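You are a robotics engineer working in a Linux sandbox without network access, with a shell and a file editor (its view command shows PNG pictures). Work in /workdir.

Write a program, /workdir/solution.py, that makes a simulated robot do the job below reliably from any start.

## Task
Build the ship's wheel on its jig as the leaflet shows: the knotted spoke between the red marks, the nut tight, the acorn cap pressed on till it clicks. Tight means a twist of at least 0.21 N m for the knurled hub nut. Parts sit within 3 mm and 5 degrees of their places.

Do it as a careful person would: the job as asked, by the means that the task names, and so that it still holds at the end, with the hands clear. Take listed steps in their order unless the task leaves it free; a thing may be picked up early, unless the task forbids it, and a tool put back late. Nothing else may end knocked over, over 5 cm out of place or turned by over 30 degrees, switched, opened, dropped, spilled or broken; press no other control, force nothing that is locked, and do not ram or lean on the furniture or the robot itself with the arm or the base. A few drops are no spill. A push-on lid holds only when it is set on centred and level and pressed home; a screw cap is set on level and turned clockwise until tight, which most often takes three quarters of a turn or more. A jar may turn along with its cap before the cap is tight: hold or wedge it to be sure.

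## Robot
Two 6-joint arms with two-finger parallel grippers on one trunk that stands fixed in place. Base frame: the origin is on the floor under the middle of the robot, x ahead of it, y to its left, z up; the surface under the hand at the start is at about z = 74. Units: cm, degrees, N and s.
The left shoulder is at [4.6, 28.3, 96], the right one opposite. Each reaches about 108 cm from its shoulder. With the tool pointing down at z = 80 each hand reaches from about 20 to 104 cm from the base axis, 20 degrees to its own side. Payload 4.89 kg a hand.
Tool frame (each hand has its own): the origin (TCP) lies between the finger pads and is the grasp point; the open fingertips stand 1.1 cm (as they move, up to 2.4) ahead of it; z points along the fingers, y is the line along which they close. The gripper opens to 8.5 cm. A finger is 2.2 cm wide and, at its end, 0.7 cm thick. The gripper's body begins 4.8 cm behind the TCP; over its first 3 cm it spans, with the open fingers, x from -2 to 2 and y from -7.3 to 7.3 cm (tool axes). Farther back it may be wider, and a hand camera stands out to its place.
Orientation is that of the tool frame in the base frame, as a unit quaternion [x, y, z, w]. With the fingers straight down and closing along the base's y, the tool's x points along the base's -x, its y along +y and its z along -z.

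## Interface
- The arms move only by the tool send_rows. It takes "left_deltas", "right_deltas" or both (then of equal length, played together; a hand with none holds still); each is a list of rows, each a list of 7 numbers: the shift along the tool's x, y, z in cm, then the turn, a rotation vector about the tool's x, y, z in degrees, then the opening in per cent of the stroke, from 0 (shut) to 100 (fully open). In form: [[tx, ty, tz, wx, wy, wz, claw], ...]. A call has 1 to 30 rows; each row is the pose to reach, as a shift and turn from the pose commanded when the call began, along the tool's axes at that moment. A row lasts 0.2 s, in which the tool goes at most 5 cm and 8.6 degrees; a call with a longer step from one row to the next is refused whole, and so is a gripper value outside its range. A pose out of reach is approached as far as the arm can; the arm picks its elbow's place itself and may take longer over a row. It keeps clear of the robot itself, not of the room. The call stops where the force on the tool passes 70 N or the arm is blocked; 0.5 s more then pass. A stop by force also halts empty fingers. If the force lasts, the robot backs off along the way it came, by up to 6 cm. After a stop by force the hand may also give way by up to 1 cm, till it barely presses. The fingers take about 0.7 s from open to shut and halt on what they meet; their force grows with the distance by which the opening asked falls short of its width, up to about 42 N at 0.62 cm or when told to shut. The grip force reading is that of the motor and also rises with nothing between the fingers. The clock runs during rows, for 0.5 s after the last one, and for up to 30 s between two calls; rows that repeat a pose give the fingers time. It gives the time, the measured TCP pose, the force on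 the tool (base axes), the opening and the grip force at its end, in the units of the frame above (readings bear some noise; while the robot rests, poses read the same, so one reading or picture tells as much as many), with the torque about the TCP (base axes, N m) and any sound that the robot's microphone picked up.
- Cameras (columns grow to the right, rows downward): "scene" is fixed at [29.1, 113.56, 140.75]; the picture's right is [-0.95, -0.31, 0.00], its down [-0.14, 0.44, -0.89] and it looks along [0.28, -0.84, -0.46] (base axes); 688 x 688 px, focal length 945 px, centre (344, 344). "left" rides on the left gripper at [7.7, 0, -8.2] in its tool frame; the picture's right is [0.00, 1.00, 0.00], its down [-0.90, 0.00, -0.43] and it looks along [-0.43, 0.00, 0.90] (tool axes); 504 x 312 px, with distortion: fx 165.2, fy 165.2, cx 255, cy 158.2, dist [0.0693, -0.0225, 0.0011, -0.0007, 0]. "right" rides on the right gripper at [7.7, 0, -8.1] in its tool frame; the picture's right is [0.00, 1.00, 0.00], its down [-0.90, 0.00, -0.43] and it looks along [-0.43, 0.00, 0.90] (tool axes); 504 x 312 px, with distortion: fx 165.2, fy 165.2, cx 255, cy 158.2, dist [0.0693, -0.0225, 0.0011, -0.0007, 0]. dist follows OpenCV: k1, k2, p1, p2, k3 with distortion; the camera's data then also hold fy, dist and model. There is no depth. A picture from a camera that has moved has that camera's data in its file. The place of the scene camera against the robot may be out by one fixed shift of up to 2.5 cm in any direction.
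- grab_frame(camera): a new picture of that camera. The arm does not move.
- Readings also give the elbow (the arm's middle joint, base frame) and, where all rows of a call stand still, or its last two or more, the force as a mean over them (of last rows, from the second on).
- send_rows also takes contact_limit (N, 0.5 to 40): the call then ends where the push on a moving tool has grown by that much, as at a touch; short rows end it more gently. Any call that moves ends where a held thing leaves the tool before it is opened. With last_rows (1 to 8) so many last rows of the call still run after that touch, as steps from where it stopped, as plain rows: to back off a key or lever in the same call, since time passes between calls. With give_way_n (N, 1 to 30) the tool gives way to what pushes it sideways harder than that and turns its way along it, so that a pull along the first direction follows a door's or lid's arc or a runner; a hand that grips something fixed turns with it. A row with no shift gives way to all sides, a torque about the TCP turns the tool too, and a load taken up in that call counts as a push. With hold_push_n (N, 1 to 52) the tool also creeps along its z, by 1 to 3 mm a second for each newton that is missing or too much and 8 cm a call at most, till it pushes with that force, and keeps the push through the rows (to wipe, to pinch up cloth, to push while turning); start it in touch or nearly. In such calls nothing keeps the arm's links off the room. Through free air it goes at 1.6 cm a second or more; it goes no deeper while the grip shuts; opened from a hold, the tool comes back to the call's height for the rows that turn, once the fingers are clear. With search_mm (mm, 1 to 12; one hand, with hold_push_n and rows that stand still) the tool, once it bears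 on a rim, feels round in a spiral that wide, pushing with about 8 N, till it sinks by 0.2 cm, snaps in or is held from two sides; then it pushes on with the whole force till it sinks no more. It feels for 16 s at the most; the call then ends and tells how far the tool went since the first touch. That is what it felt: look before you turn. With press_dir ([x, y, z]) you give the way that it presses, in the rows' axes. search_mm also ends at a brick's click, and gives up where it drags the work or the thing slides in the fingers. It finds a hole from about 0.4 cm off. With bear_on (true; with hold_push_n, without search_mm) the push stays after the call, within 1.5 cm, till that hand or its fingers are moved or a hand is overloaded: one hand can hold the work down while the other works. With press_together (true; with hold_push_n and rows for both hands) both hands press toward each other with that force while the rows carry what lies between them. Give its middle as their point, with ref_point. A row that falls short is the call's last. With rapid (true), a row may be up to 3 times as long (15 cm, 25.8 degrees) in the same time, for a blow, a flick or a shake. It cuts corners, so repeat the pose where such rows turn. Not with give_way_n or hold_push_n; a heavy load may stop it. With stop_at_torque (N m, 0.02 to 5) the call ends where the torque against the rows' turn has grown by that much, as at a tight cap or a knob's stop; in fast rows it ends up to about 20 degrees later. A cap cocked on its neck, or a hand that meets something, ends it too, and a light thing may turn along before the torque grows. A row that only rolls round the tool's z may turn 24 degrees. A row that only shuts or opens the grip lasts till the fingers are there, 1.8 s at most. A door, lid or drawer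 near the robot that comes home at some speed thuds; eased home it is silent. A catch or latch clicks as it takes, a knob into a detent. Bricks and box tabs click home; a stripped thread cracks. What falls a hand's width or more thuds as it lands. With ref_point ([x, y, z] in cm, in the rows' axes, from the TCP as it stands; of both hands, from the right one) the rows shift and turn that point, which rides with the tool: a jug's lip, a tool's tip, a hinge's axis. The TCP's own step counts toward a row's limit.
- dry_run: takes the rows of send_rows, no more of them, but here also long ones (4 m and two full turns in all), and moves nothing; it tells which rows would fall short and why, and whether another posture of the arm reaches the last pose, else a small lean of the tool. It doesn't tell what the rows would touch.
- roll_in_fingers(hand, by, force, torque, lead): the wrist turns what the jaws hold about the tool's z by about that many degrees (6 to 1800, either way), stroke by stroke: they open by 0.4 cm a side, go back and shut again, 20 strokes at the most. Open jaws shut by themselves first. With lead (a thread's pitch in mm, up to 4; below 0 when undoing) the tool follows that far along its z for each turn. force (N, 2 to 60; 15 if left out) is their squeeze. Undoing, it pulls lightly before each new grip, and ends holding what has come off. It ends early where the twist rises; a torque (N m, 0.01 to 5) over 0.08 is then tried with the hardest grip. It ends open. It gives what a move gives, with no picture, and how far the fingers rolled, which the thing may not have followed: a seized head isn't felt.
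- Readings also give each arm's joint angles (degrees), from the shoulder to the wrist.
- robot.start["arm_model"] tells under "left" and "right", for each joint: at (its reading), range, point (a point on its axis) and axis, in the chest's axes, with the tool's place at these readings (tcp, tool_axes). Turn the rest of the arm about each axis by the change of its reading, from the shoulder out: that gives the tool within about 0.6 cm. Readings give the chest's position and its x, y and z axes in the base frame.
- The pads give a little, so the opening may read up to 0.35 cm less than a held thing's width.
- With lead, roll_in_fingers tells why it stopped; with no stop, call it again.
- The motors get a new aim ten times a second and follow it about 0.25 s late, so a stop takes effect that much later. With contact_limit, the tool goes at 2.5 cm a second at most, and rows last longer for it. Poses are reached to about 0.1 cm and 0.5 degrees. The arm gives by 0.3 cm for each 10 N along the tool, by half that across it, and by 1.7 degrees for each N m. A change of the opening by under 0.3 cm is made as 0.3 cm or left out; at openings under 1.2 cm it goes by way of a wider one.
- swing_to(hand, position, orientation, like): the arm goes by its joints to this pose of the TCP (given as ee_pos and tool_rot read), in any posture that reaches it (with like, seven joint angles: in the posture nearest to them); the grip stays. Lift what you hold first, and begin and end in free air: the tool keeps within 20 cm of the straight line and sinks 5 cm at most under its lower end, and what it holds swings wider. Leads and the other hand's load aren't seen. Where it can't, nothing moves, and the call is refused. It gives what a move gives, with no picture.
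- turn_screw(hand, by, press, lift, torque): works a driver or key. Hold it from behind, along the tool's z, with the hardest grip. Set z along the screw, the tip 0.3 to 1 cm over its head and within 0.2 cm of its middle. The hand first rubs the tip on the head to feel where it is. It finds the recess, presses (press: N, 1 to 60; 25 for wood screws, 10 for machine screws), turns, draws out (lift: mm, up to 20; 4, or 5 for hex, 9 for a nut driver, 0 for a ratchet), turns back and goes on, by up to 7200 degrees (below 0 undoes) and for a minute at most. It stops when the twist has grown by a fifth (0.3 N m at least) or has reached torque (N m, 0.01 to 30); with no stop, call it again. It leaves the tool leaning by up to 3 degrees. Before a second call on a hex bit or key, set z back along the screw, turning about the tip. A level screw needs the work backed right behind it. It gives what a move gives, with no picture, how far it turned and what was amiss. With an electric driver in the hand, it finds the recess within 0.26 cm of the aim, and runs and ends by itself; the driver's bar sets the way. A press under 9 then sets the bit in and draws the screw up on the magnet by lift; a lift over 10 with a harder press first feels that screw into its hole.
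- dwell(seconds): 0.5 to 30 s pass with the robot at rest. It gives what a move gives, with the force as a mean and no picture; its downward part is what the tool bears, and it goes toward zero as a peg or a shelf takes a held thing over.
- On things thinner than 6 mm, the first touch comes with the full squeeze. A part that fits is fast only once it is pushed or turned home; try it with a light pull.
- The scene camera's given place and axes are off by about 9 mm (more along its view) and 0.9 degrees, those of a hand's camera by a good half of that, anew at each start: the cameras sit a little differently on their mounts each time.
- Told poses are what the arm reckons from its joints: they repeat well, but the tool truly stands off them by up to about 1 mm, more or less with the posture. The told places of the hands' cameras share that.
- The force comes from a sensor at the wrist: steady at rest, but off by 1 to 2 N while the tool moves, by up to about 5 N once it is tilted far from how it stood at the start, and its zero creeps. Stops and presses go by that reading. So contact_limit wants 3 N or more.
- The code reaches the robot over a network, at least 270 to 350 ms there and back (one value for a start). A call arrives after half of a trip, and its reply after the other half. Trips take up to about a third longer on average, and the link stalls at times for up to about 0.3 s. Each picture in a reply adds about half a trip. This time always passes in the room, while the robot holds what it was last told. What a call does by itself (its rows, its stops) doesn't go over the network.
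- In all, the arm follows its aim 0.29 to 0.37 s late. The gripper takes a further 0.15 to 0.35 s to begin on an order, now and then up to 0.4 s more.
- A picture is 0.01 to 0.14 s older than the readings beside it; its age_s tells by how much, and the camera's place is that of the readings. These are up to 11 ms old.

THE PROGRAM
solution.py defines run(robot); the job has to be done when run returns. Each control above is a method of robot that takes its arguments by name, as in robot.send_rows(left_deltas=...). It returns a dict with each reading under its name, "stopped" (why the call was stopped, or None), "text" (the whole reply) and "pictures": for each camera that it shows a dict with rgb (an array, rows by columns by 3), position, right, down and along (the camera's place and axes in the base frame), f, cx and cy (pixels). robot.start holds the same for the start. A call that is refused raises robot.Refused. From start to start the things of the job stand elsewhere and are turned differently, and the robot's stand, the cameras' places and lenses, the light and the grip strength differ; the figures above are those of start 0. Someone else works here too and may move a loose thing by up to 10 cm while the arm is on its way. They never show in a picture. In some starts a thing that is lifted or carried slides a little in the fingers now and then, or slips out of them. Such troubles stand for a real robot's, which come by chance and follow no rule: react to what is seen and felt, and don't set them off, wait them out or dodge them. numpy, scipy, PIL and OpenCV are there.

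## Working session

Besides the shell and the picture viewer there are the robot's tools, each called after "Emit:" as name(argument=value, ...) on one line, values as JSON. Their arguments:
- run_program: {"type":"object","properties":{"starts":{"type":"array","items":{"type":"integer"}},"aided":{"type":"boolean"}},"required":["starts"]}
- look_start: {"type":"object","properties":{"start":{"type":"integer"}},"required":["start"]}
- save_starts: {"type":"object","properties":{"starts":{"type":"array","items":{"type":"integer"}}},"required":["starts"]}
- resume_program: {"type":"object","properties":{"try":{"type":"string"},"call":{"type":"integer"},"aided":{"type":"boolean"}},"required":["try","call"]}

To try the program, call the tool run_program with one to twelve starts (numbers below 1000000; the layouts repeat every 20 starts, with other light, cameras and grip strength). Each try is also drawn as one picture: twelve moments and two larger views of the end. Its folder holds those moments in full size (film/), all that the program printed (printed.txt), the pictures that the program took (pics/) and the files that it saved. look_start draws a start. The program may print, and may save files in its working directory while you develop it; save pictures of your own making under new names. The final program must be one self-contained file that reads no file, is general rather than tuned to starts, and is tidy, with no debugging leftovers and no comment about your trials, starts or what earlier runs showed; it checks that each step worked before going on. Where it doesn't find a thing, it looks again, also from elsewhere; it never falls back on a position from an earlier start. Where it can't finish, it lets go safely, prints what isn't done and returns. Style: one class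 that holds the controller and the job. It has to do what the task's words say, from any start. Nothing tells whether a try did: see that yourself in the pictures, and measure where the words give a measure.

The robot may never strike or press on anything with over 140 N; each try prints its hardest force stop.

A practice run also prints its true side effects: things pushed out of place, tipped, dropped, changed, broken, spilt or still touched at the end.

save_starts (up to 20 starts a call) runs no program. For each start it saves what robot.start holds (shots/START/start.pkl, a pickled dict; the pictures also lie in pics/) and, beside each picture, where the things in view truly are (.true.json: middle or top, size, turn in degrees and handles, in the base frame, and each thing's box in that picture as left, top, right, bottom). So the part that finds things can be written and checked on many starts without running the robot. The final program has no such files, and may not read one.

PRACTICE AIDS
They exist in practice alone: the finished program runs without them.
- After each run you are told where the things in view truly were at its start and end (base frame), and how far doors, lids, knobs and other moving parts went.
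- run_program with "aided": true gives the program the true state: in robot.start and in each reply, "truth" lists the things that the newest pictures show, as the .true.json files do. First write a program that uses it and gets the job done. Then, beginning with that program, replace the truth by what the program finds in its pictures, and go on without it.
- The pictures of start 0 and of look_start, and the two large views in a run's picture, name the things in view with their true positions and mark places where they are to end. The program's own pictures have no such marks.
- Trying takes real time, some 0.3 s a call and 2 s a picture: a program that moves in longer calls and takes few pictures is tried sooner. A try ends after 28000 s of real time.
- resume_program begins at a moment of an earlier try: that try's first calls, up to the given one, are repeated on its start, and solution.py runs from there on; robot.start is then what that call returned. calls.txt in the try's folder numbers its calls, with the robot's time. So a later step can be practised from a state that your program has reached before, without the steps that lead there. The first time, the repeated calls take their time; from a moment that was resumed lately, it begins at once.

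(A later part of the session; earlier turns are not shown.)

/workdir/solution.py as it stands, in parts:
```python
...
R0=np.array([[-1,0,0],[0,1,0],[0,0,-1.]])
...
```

```bash
cd /workdir; cat > tmp/mont.py <<'E'
import sys, pickle, numpy as np, cv2
def mont(ims, out, cols=2, sc=2):
    t=[cv2.resize(a,None,fx=sc,fy=sc,interpolation=cv2.INTER_CUBIC) for a in ims]
    while len(t)%cols: t.append(np.zeros_like(t[0]))
    cv2.imwrite(out,np.vstack([np.hstack(t[i:i+cols]) for i in range(0,len(t),cols)])[:,:,::-1])
if __name__=='__main__':
    L=pickle.load(open(sys.argv[1],'rb'))
    idx=[int(a) for a in sys.argv[4:]]
    mont([L[i]['pic']['rgb'] for i in idx],sys.argv[2],2 if len(idx)>1 else 1,float(sys.argv[3]))
E
python3 tmp/mont.py runs/002_start0/log.pkl tmp/a.png 2 0 1 2 3 4 5; python3 -c "
import pickle
for i,l in enumerate(pickle.load(open('runs/002_start0/log.pkl','rb'))): print(i,l['tag'],l['pos'],l['rot'],l['pic']['position'],set(t['name'] for t in l['truth']))"
```

```text
0 leaf [85.99, 20.05, 93.99] [0.001, 0.966, 0.001, 0.259] [75.29 19.98 97.19] {'knotted king spoke', 'curved rim piece', 'turned wheel spoke'}
1 leaf [81.99, 20.0, 87.04] [0.001, 0.966, 0.001, 0.26] [71.31 19.92 90.23] {'knotted king spoke', 'curved rim piece', 'turned wheel spoke'}
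2 leaf [85.97, 8.94, 93.98] [0.001, 0.966, 0.001, 0.259] [75.32  8.88 97.16] {'knotted king spoke', 'curved rim piece', 'turned wheel spoke'}
3 leaf [81.98, 9.02, 87.02] [0.001, 0.966, 0.001, 0.26] [71.3   8.95 90.21] {'knotted king spoke', 'curved rim piece', 'turned wheel spoke'}
4 leaf [85.95, -1.01, 94.0] [0.001, 0.966, 0.001, 0.259] [75.29 -1.09 97.21] {'knotted king spoke', 'curved rim piece', 'turned wheel spoke'}
5 leaf [82.0, -1.03, 87.01] [0.001, 0.966, 0.001, 0.26] [71.3  -1.1  90.17] {'knotted king spoke', 'curved rim piece', 'turned wheel spoke'}
6 jig [72.0, 7.02, 95.01] [0.0, 1.0, 0.0, -0.001] [ 64.4    6.91 103.14] {'knotted king spoke', 'curved rim piece', 'turned wheel spoke'}
7 jig [70.94, 6.01, 86.04] [0.0, 1.0, 0.0, -0.001] [63.33  5.92 94.18] {'knotted king spoke', 'curved rim piece', 'turned wheel spoke'}
8 jig [70.94, 6.01, 86.04] [-0.383, 0.924, 0.0, -0.001] [65.57  0.46 94.19] {'knotted king spoke', 'curved rim piece', 'turned wheel spoke'}
9 jig [70.93, 6.01, 86.03] [0.708, -0.707, 0.001, 0.001] [71.03 -1.76 94.16] {'knotted king spoke', 'curved rim piece', 'turned wheel spoke'}
10 jig [70.98, 6.0, 86.02] [0.382, 0.924, -0.001, -0.001] [65.63 11.3  94.16] {'knotted king spoke', 'curved rim piece', 'turned wheel spoke'}
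11 jig [70.98, 6.0, 86.02] [0.708, 0.706, 0.0, -0.001] [71.08 13.57 94.16] {'knotted king spoke', 'curved rim piece', 'turned wheel spoke'}
12 jigside [65.96, 6.03, 83.03] [0.002, 0.966, 0.0, 0.258] [55.3   5.97 86.24] {'knotted king spoke', 'curved rim piece', 'turned wheel spoke'}
13 parts [63.0, 21.01, 82.01] [0.001, 1.0, 0.0, 0.001] [55.32 20.92 90.11] {'knotted king spoke', 'curved rim piece', 'turned wheel spoke'}
14 parts [87.98, 23.01, 82.01] [0.001, 1.0, 0.0, 0.002] [80.33 22.95 90.13] {'knotted king spoke', 'curved rim piece', 'turned wheel spoke'}
15 parts [68.02, 35.0, 82.06] [0.001, 1.0, 0.0, 0.002] [60.34 34.92 90.19] {'knotted king spoke', 'curved rim piece', 'turned wheel spoke'}
16 parts [63.49, 34.97, 79.56] [0.001, 1.0, 0.0, 0.001] [55.84 34.9  87.67] {'knotted king spoke', 'curved rim piece', 'turned wheel spoke'}
17 parts [58.02, 35.0, 79.52] [0.001, 1.0, 0.0, 0.002] [50.35 34.9  87.65] {'knotted king spoke', 'curved rim piece', 'turned wheel spoke'}
18 parts [60.64, 35.0, 80.97] [-0.706, 0.708, 0.002, 0.0] [60.69 27.19 89.08] {'knotted king spoke', 'curved rim piece', 'turned wheel spoke'}
19 parts [60.7, 40.01, 81.09] [-0.706, 0.708, 0.002, 0.0] [60.78 32.19 89.18] {'knotted king spoke', 'curved rim piece', 'turned wheel spoke'}
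20 parts [54.04, 35.07, 81.03] [0.0, 0.954, -0.001, 0.301] [43.1  34.98 83.27] {'knotted king spoke', 'curved rim piece', 'turned wheel spoke'}
21 rparts [65.97, -24.95, 89.99] [0.001, 1.0, -0.002, 0.001] [ 58.25 -24.94  98.16] {'knotted king spoke', 'curved rim piece', 'turned wheel spoke'}
22 rparts [64.95, -24.96, 79.99] [0.001, 1.0, -0.002, 0.001] [ 57.23 -25.    88.15] {'knotted king spoke', 'curved rim piece', 'turned wheel spoke'}
23 rparts [71.97, -16.45, 80.03] [0.001, 1.0, -0.002, 0.001] [ 64.26 -16.44  88.14] {'knotted king spoke', 'curved rim piece', 'turned wheel spoke'}
24 rparts [64.95, -10.96, 80.08] [0.001, 1.0, -0.002, 0.001] [ 57.23 -10.98  88.19] {'knotted king spoke', 'curved rim piece', 'turned wheel spoke'}
25 rparts [59.96, -16.45, 80.01] [0.001, 1.0, -0.002, 0.001] [ 52.23 -16.47  88.17] {'knotted king spoke', 'curved rim piece', 'turned wheel spoke'}
26 rparts [64.99, -16.45, 80.99] [-0.706, 0.708, 0.002, -0.001] [ 64.99 -24.19  89.13] {'knotted king spoke', 'curved rim piece', 'turned wheel spoke'}
27 rparts [65.0, -9.97, 82.08] [0.684, 0.683, -0.182, 0.182] [64.98  0.74 85.31] {'knotted king spoke', 'curved rim piece', 'turned wheel spoke'}
```

View /workdir/tmp/a.png

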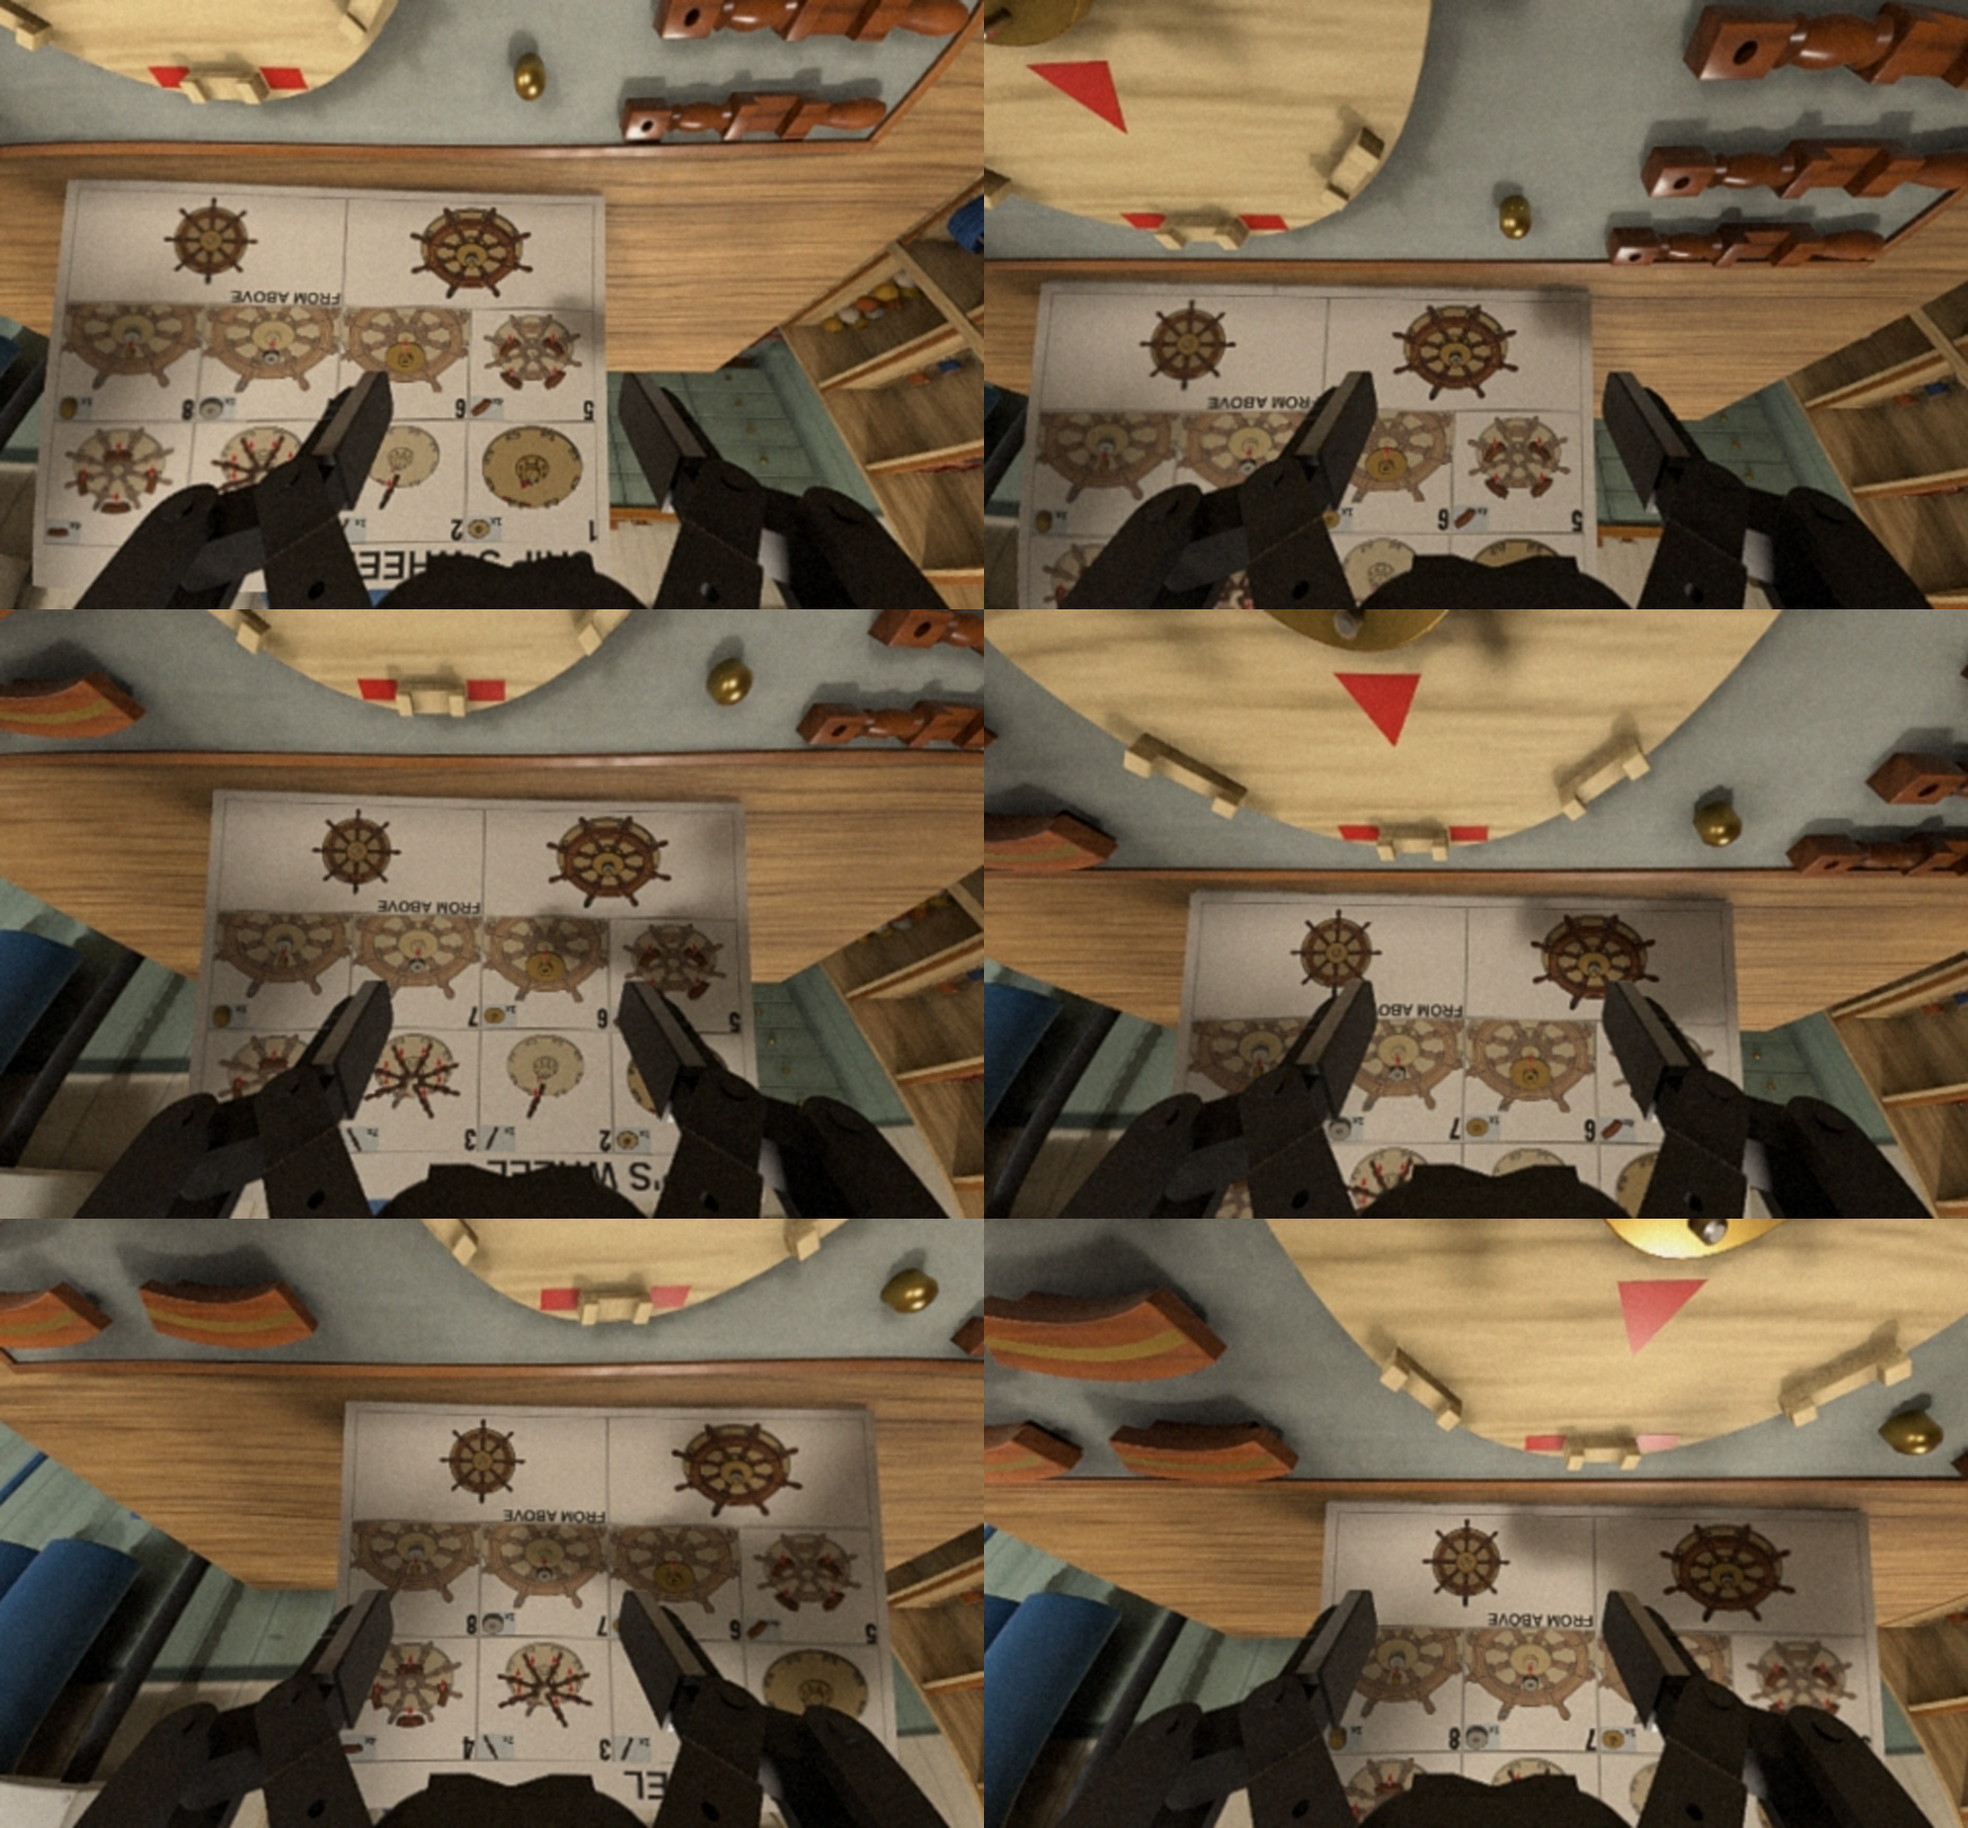

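```bash
cd /workdir; python3 tmp/mont.py runs/002_start0/log.pkl tmp/a.png 1.9 6 7 8 9 12 13;  python3 tmp/mont.py runs/002_start0/log.pkl tmp/b.png 1.9 14 16 17 18 19 20; python3 tmp/mont.py runs/002_start0/log.pkl tmp/c.png 1.9 21 22 23 24 25 27
```

```text
(no output)
```

View /workdir/tmp/a.png

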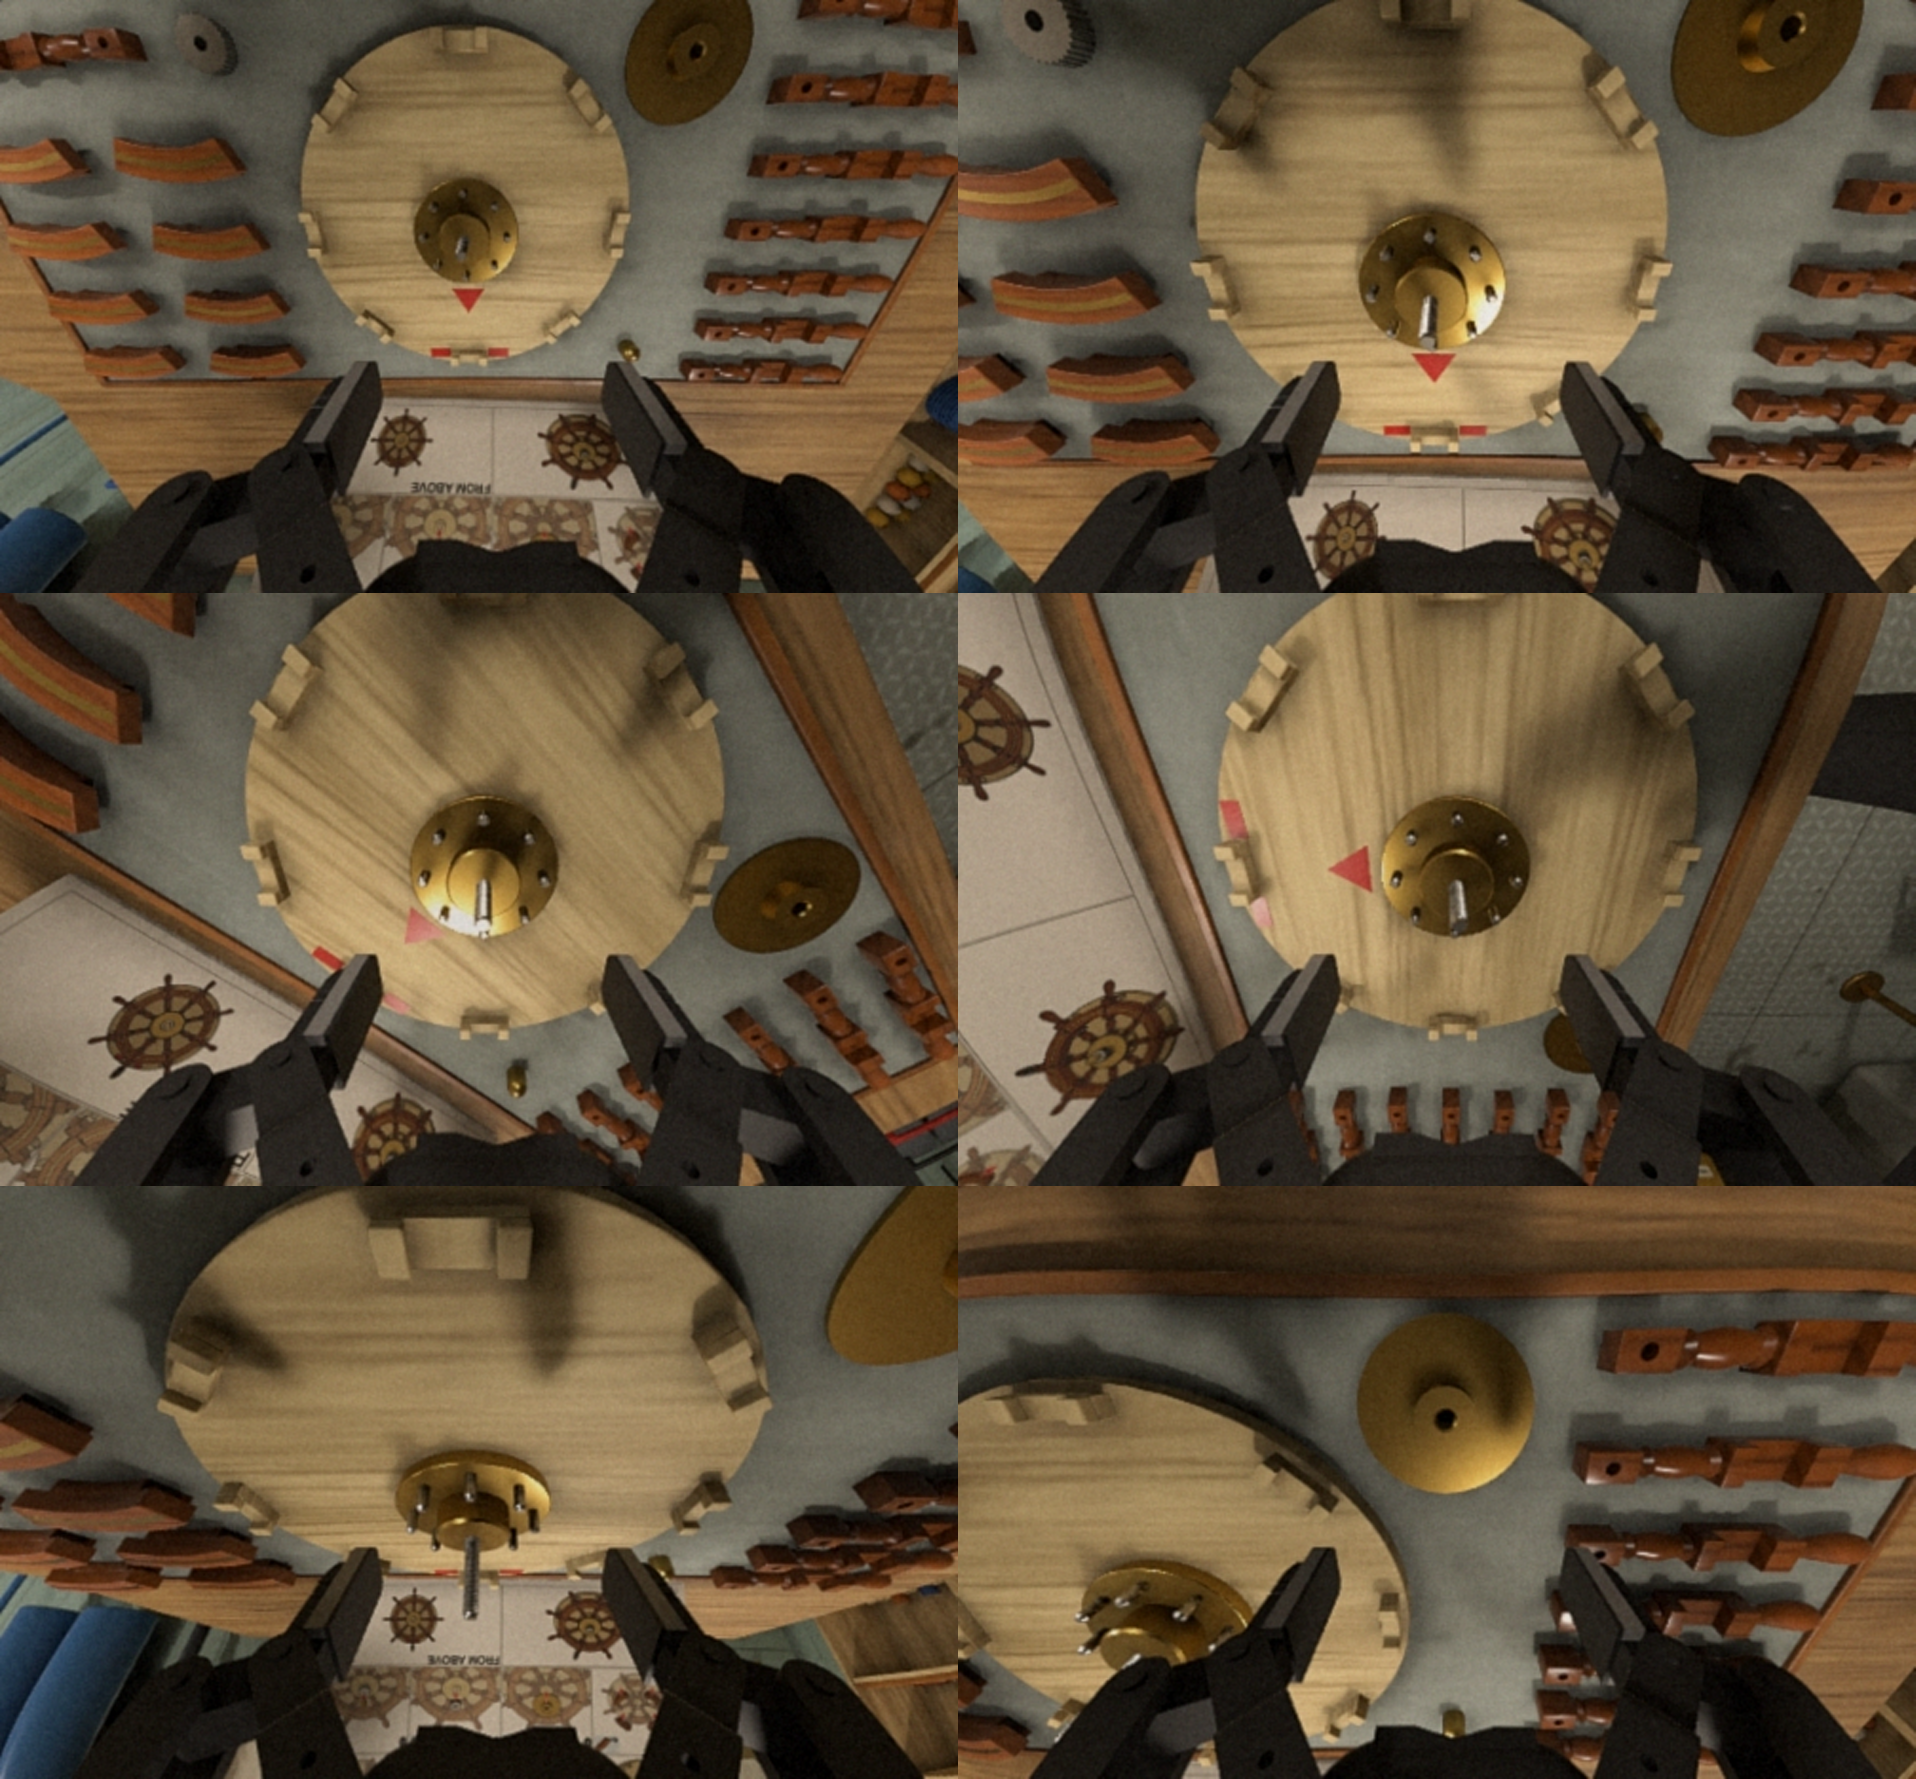

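View /workdir/tmp/b.png

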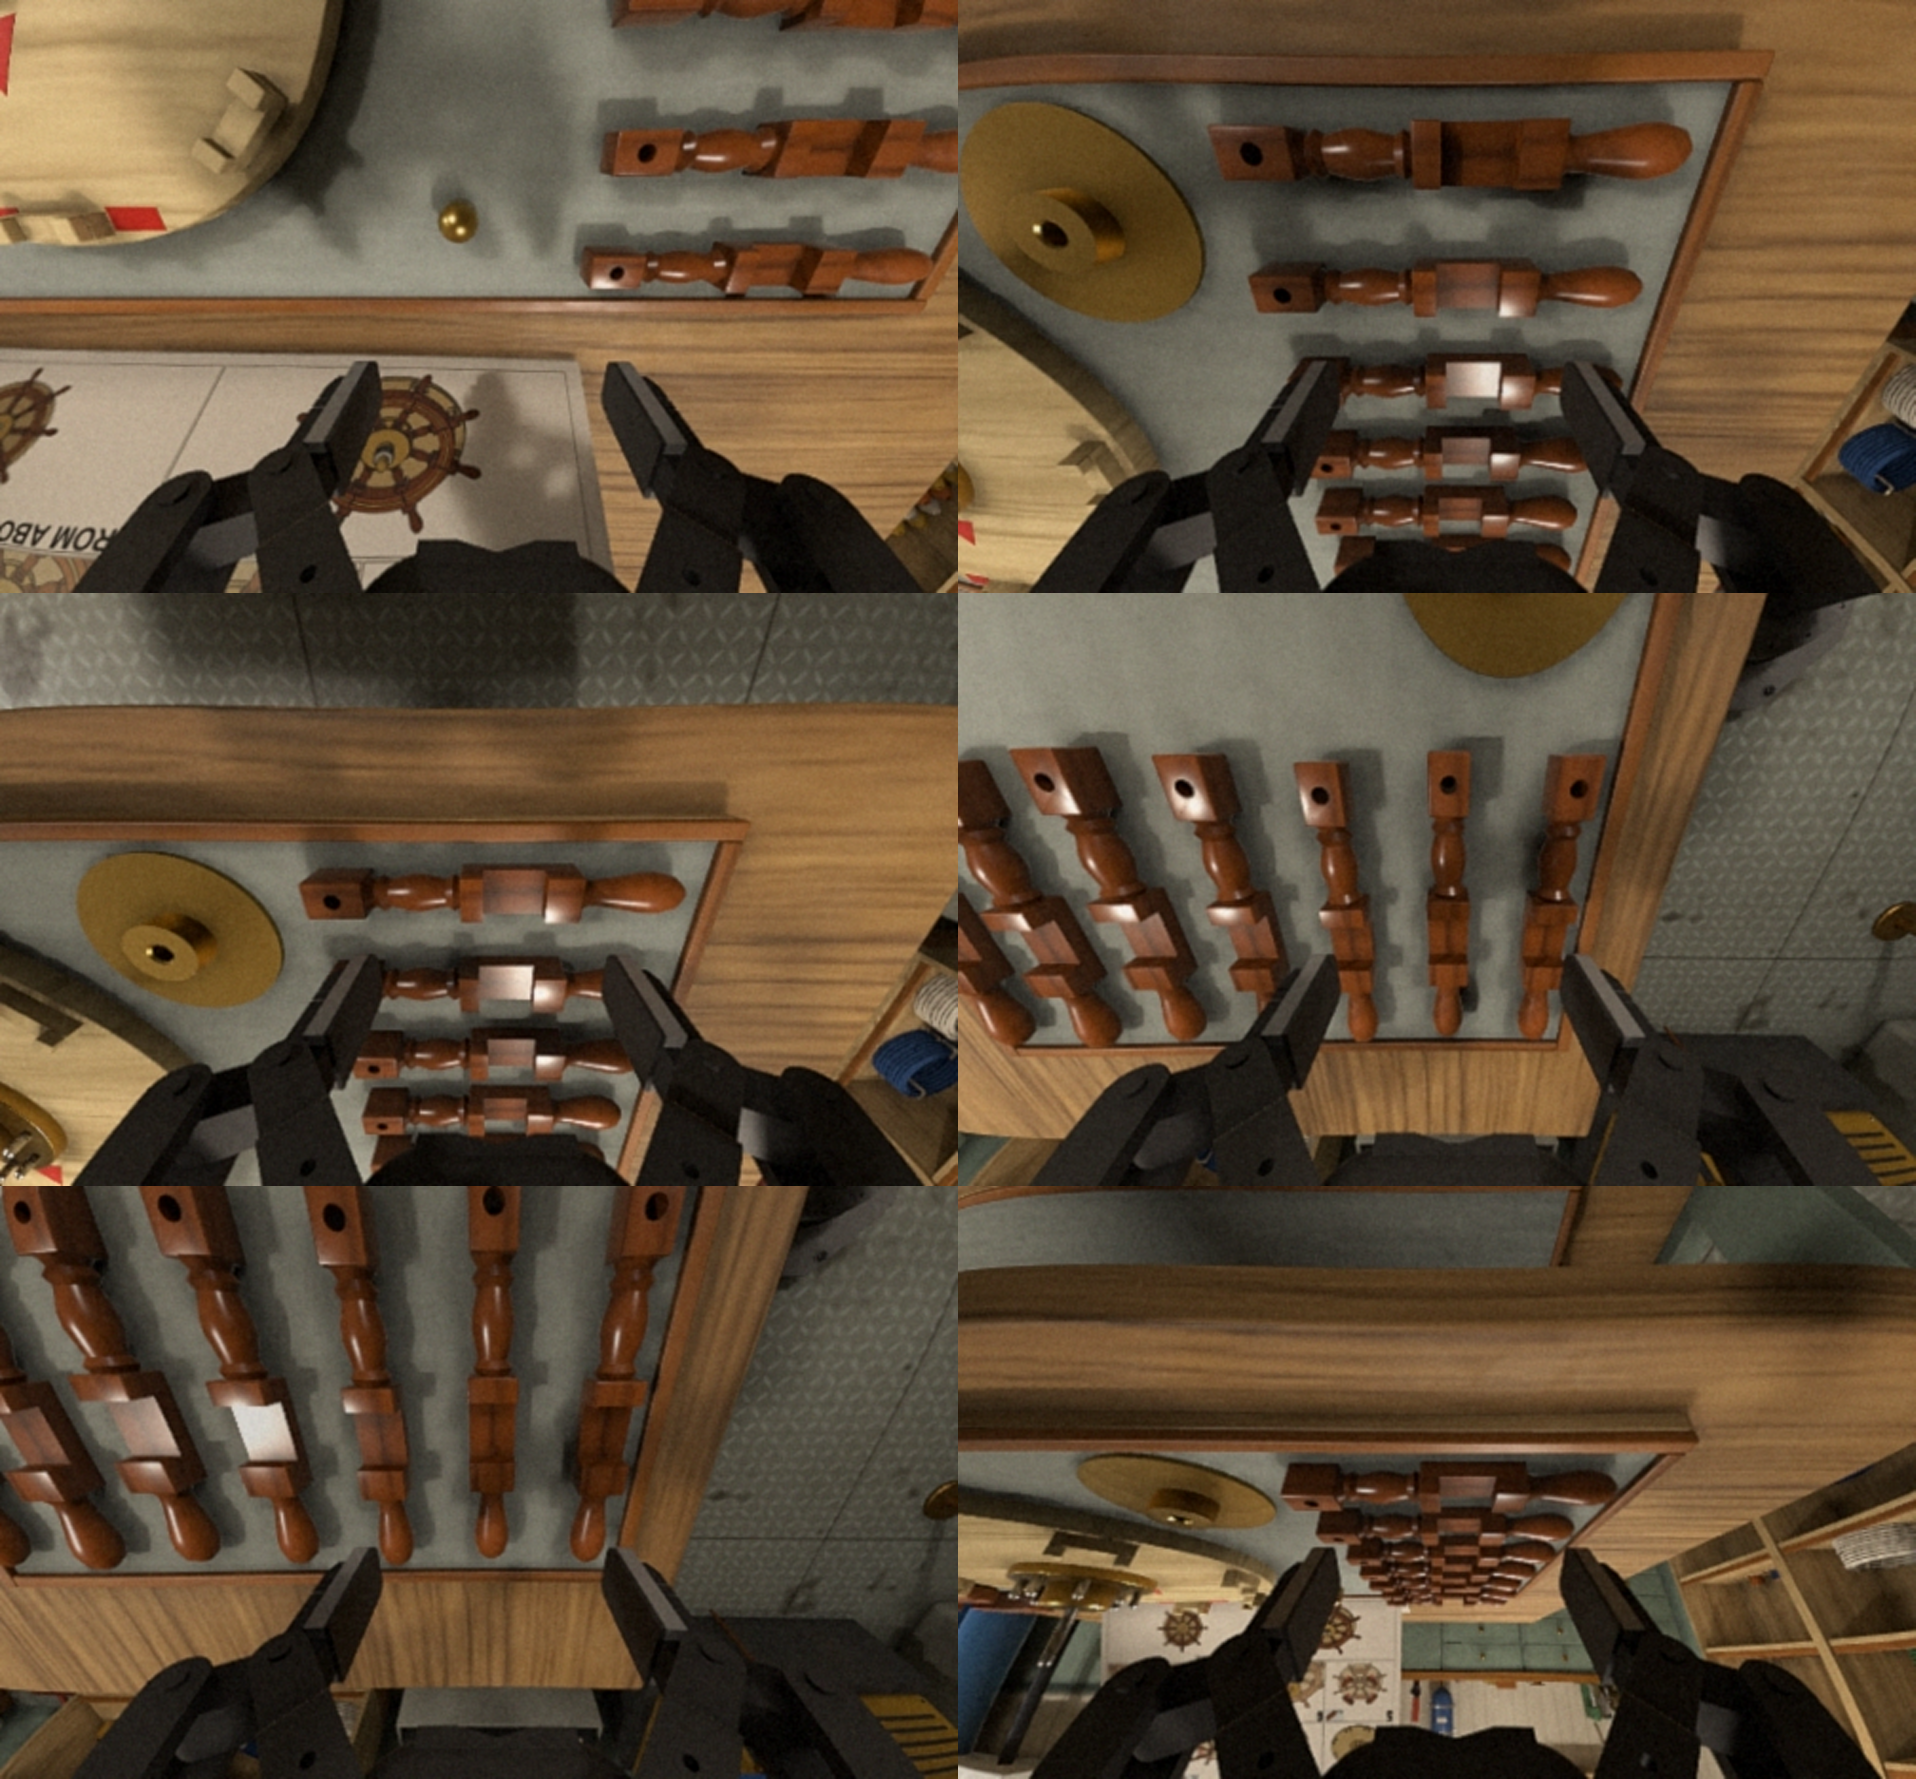

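View /workdir/tmp/c.png

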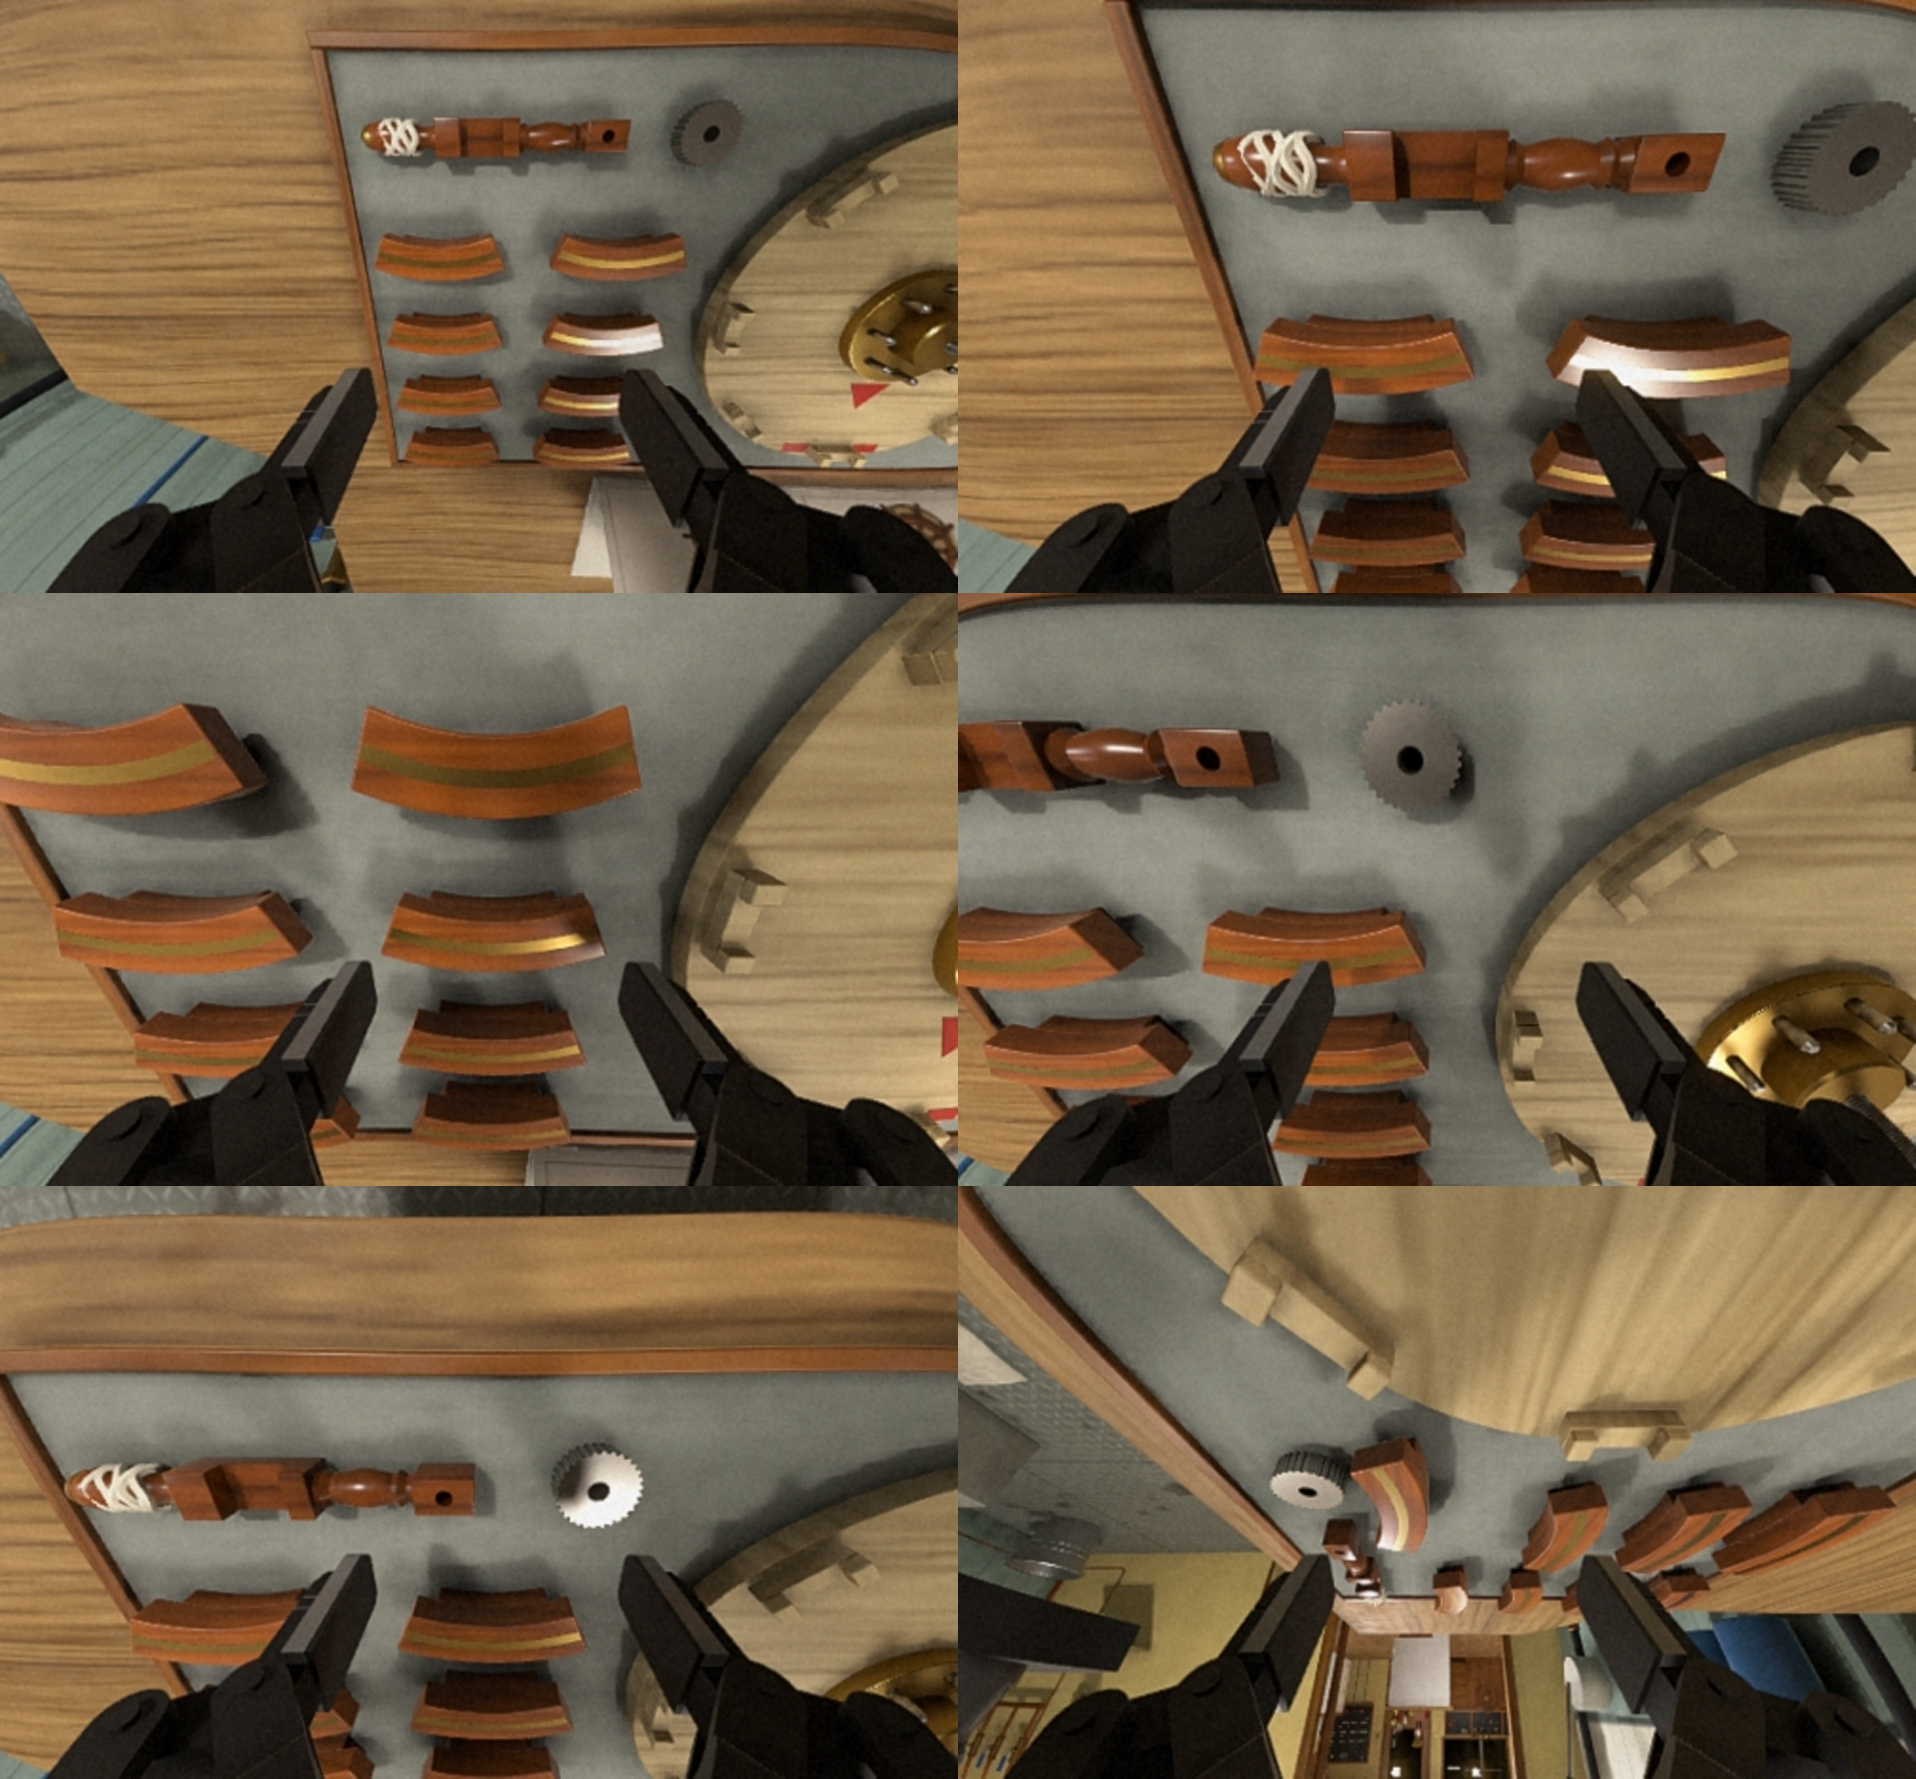

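```bash
cd /workdir; mkdir -p dev; cat > dev/base.py <<'E'
import pickle, numpy as np, cv2
from scipy.spatial.transform import Rotation as Rot
from scipy.optimize import least_squares
class Cam:
    def __init__(s,pic,corr=None):
        s.pic=pic; s.rgb=pic['rgb']
        s.R0=np.column_stack([pic['right'],pic['down'],pic['along']]); u,_,vt=np.linalg.svd(s.R0); s.R0=u@vt
        s.p0=np.array(pic['position'],float)
        s.K=np.array([[pic['f'],0,pic['cx']],[0,pic.get('fy',pic['f']),pic['cy']],[0,0,1]]); s.dist=np.array(pic.get('dist',np.zeros(5)),float)
        s.set(np.zeros(6) if corr is None else corr)
    def set(s,c):
        s.p=s.p0+s.R0@c[:3]; s.R=s.R0@Rot.from_rotvec(c[3:6],degrees=True).as_matrix()
    def proj(s,P):
        q=(np.atleast_2d(P)-s.p)@s.R; x=q[:,0]/q[:,2]; y=q[:,1]/q[:,2]
        k1,k2,p1,p2,k3=s.dist; r2=x*x+y*y; d=1+k1*r2+k2*r2*r2
        xd=x*d+2*p1*x*y+p2*(r2+2*x*x); yd=y*d+p1*(r2+2*y*y)+2*p2*x*y
        return np.column_stack([s.K[0,0]*xd+s.K[0,2],s.K[1,1]*yd+s.K[1,2]])
    def norm(s,uv):
        uv=np.atleast_2d(np.array(uv,float))
        return cv2.undistortPointsIter(uv[:,None],s.K,s.dist,None,None,(3,50,1e-9))[:,0]
    def rays(s,uv):
        n=s.norm(uv); r=np.column_stack([n,np.ones(len(n))])@s.R.T
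        return r/np.linalg.norm(r,axis=1)[:,None]
    def hit(s,uv,z):
        r=s.rays(uv); return s.p+r*((z-s.p[2])/r[:,2])[:,None]
    def ortho(s,o,ex,ey,nx,ny,res):
        g=np.mgrid[0:ny,0:nx]; P=np.array(o)+res*(g[1][...,None]*np.array(ex)+g[0][...,None]*np.array(ey))
        P=P.reshape(-1,3); uv=s.proj(P).astype(np.float32); q=(P-s.p)@s.R
        uv[(q[:,2]<=0)|((q[:,0]**2+q[:,1]**2)>3.3*q[:,2]**2)]=-100
        return cv2.remap(s.rgb,uv[:,0].reshape(ny,nx),uv[:,1].reshape(ny,nx),cv2.INTER_CUBIC)
def tri(cams,uvs):
    A=np.zeros((3,3)); b=np.zeros(3)
    for c,uv in zip(cams,uvs):
        r=c.rays(uv)[0]; M=np.eye(3)-np.outer(r,r); A+=M; b+=M@c.p
    return np.linalg.solve(A,b)
E
cat > dev/ba.py <<'E'
import sys; sys.path.insert(0,'/workdir/dev')
from base import *
def sift_calib(L,verbose=True):
    cams=[Cam(l['pic']) for l in L]
    sift=cv2.SIFT_create(contrastThreshold=0.015,enable_precise_upscale=True); F=[]
    for c in cams:
        g=cv2.cvtColor(c.rgb,cv2.COLOR_RGB2GRAY)
        m=np.full(g.shape,255,np.uint8); dark=cv2.GaussianBlur(c.rgb.max(2),(0,0),2)<55; dark[:180]=False
        m[cv2.dilate(dark.astype(np.uint8),np.ones((15,15)))>0]=0; m[:,:25]=0; m[:,-25:]=0
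        k,d=sift.detectAndCompute(g,m); F.append((np.array([a.pt for a in k]),d))
    bf=cv2.BFMatcher(); M=[]
    for i in range(len(cams)):
        for j in range(i):
            if np.linalg.norm(cams[i].p-cams[j].p)<2: continue
            mm=[a for a,b in bf.knnMatch(F[i][1],F[j][1],k=2) if a.distance<0.7*b.distance]
            if len(mm)<5: continue
            a=cams[i].norm(F[i][0][[m.queryIdx for m in mm]]); b=cams[j].norm(F[j][0][[m.trainIdx for m in mm]])
            M.append((i,j,np.c_[a,np.ones(len(a))],np.c_[b,np.ones(len(b))]))
    def res(x):
        for c in cams: c.set(x)
        o=[]
        for i,j,a,b in M:
            ra=a@cams[i].R.T; rb=b@cams[j].R.T; t=cams[j].p-cams[i].p; t/=np.linalg.norm(t)
            na=np.cross(t,rb); nb=np.cross(ra,t)
            e=(ra*na).sum(1)/np.sqrt(((na@cams[i].R)[:,:2]**2).sum(1)+((nb@cams[j].R)[:,:2]**2).sum(1))
            o.append(e*165)
        return np.concatenate(o+[x*0.3])
    x=np.zeros(6)
    for fs in (4,1.5,0.5,0.3):
        r=least_squares(res,x,loss='cauchy',f_scale=fs); x=r.x
    e=np.abs(r.fun)
    if verbose: print(len(e),np.median(e),(e<0.5).mean(),x.round(3),'sd',np.sqrt(np.diag(np.linalg.inv(r.jac.T@r.jac))).round(3)*0.3)
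    return x
if __name__=='__main__':
    L=pickle.load(open(sys.argv[1],'rb'))
    for h in('left','right'):
        sift_calib([l for l in L if l['h']==h])
E
time python3 dev/ba.py runs/002_start0/log.pkl
```

```text
6213 1.219977558141173 0.43891839690970547 [-0.188 -0.09  -0.452 -0.286 -0.272 -0.065] sd [0.0087 0.0144 0.0114 0.0165 0.0168 0.0072]
285 8.491028020457613 0.23508771929824562 [-0.294 -1.801  4.074 -0.217 -0.36  -0.133] sd [0.039  0.1128 0.2463 0.0711 0.1053 0.0903]
real	0m5.908s
user	0m9.934s
sys	0m0.291s
```

```bash
cd /workdir; cat > dev/m1.py <<'E'
import sys; sys.path.insert(0,'/workdir/dev')
from base import *
def grid(im,o2,res,step=1.0,lab=(0,0)):
    im=im.copy(); H,W=im.shape[:2]
    for a in np.arange(np.ceil(o2[0]/step)*step,o2[0]+W*res,step):
        u=int(round((a-o2[0])/res)); 
        for v in range(0,H,int(round(0.1/res))*2): cv2.circle(im,(u,v),0,(0,255,255),-1)
        cv2.putText(im,'%g'%a,(u+2,12),0,0.45,(255,255,0),1)
    for a in np.arange(np.ceil(o2[1]/step)*step,o2[1]+H*res,step):
        v=int(round((a-o2[1])/res)); 
        for u in range(0,W,int(round(0.1/res))*2): cv2.circle(im,(u,v),0,(0,255,255),-1)
        cv2.putText(im,'%g'%a,(2,v-2),0,0.45,(255,255,0),1)
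    return im
def top(c,x0,x1,y0,y1,z,res,gain=1.4):
    im=c.ortho([x0,y0,z],[0,1,0],[1,0,0],int((y1-y0)/res),int((x1-x0)/res),res)
    return grid(np.clip(im*gain,0,255).astype(np.uint8),(y0,x0),res)
if __name__=='__main__':
    L=pickle.load(open('runs/002_start0/log.pkl','rb'))
    cl=np.array([-0.188,-0.09,-0.452,-0.286,-0.272,-0.065])
    C=[Cam(l['pic'],cl) for l in L]
    ims=[top(C[16],54,57.5,27,43.5,77.0,0.01,1.8),top(C[16],54,57.5,27,43.5,76.1,0.01,1.8),top(C[18],59,62.5,27,43.5,77.0,0.01,1.8),top(C[19],59,62.5,27,43.5,77.0,0.01,1.8)]
    cv2.imwrite('tmp/a.png',np.vstack(ims)[:,:,::-1])
E
python3 dev/m1.py
```

```text
(no output)
```

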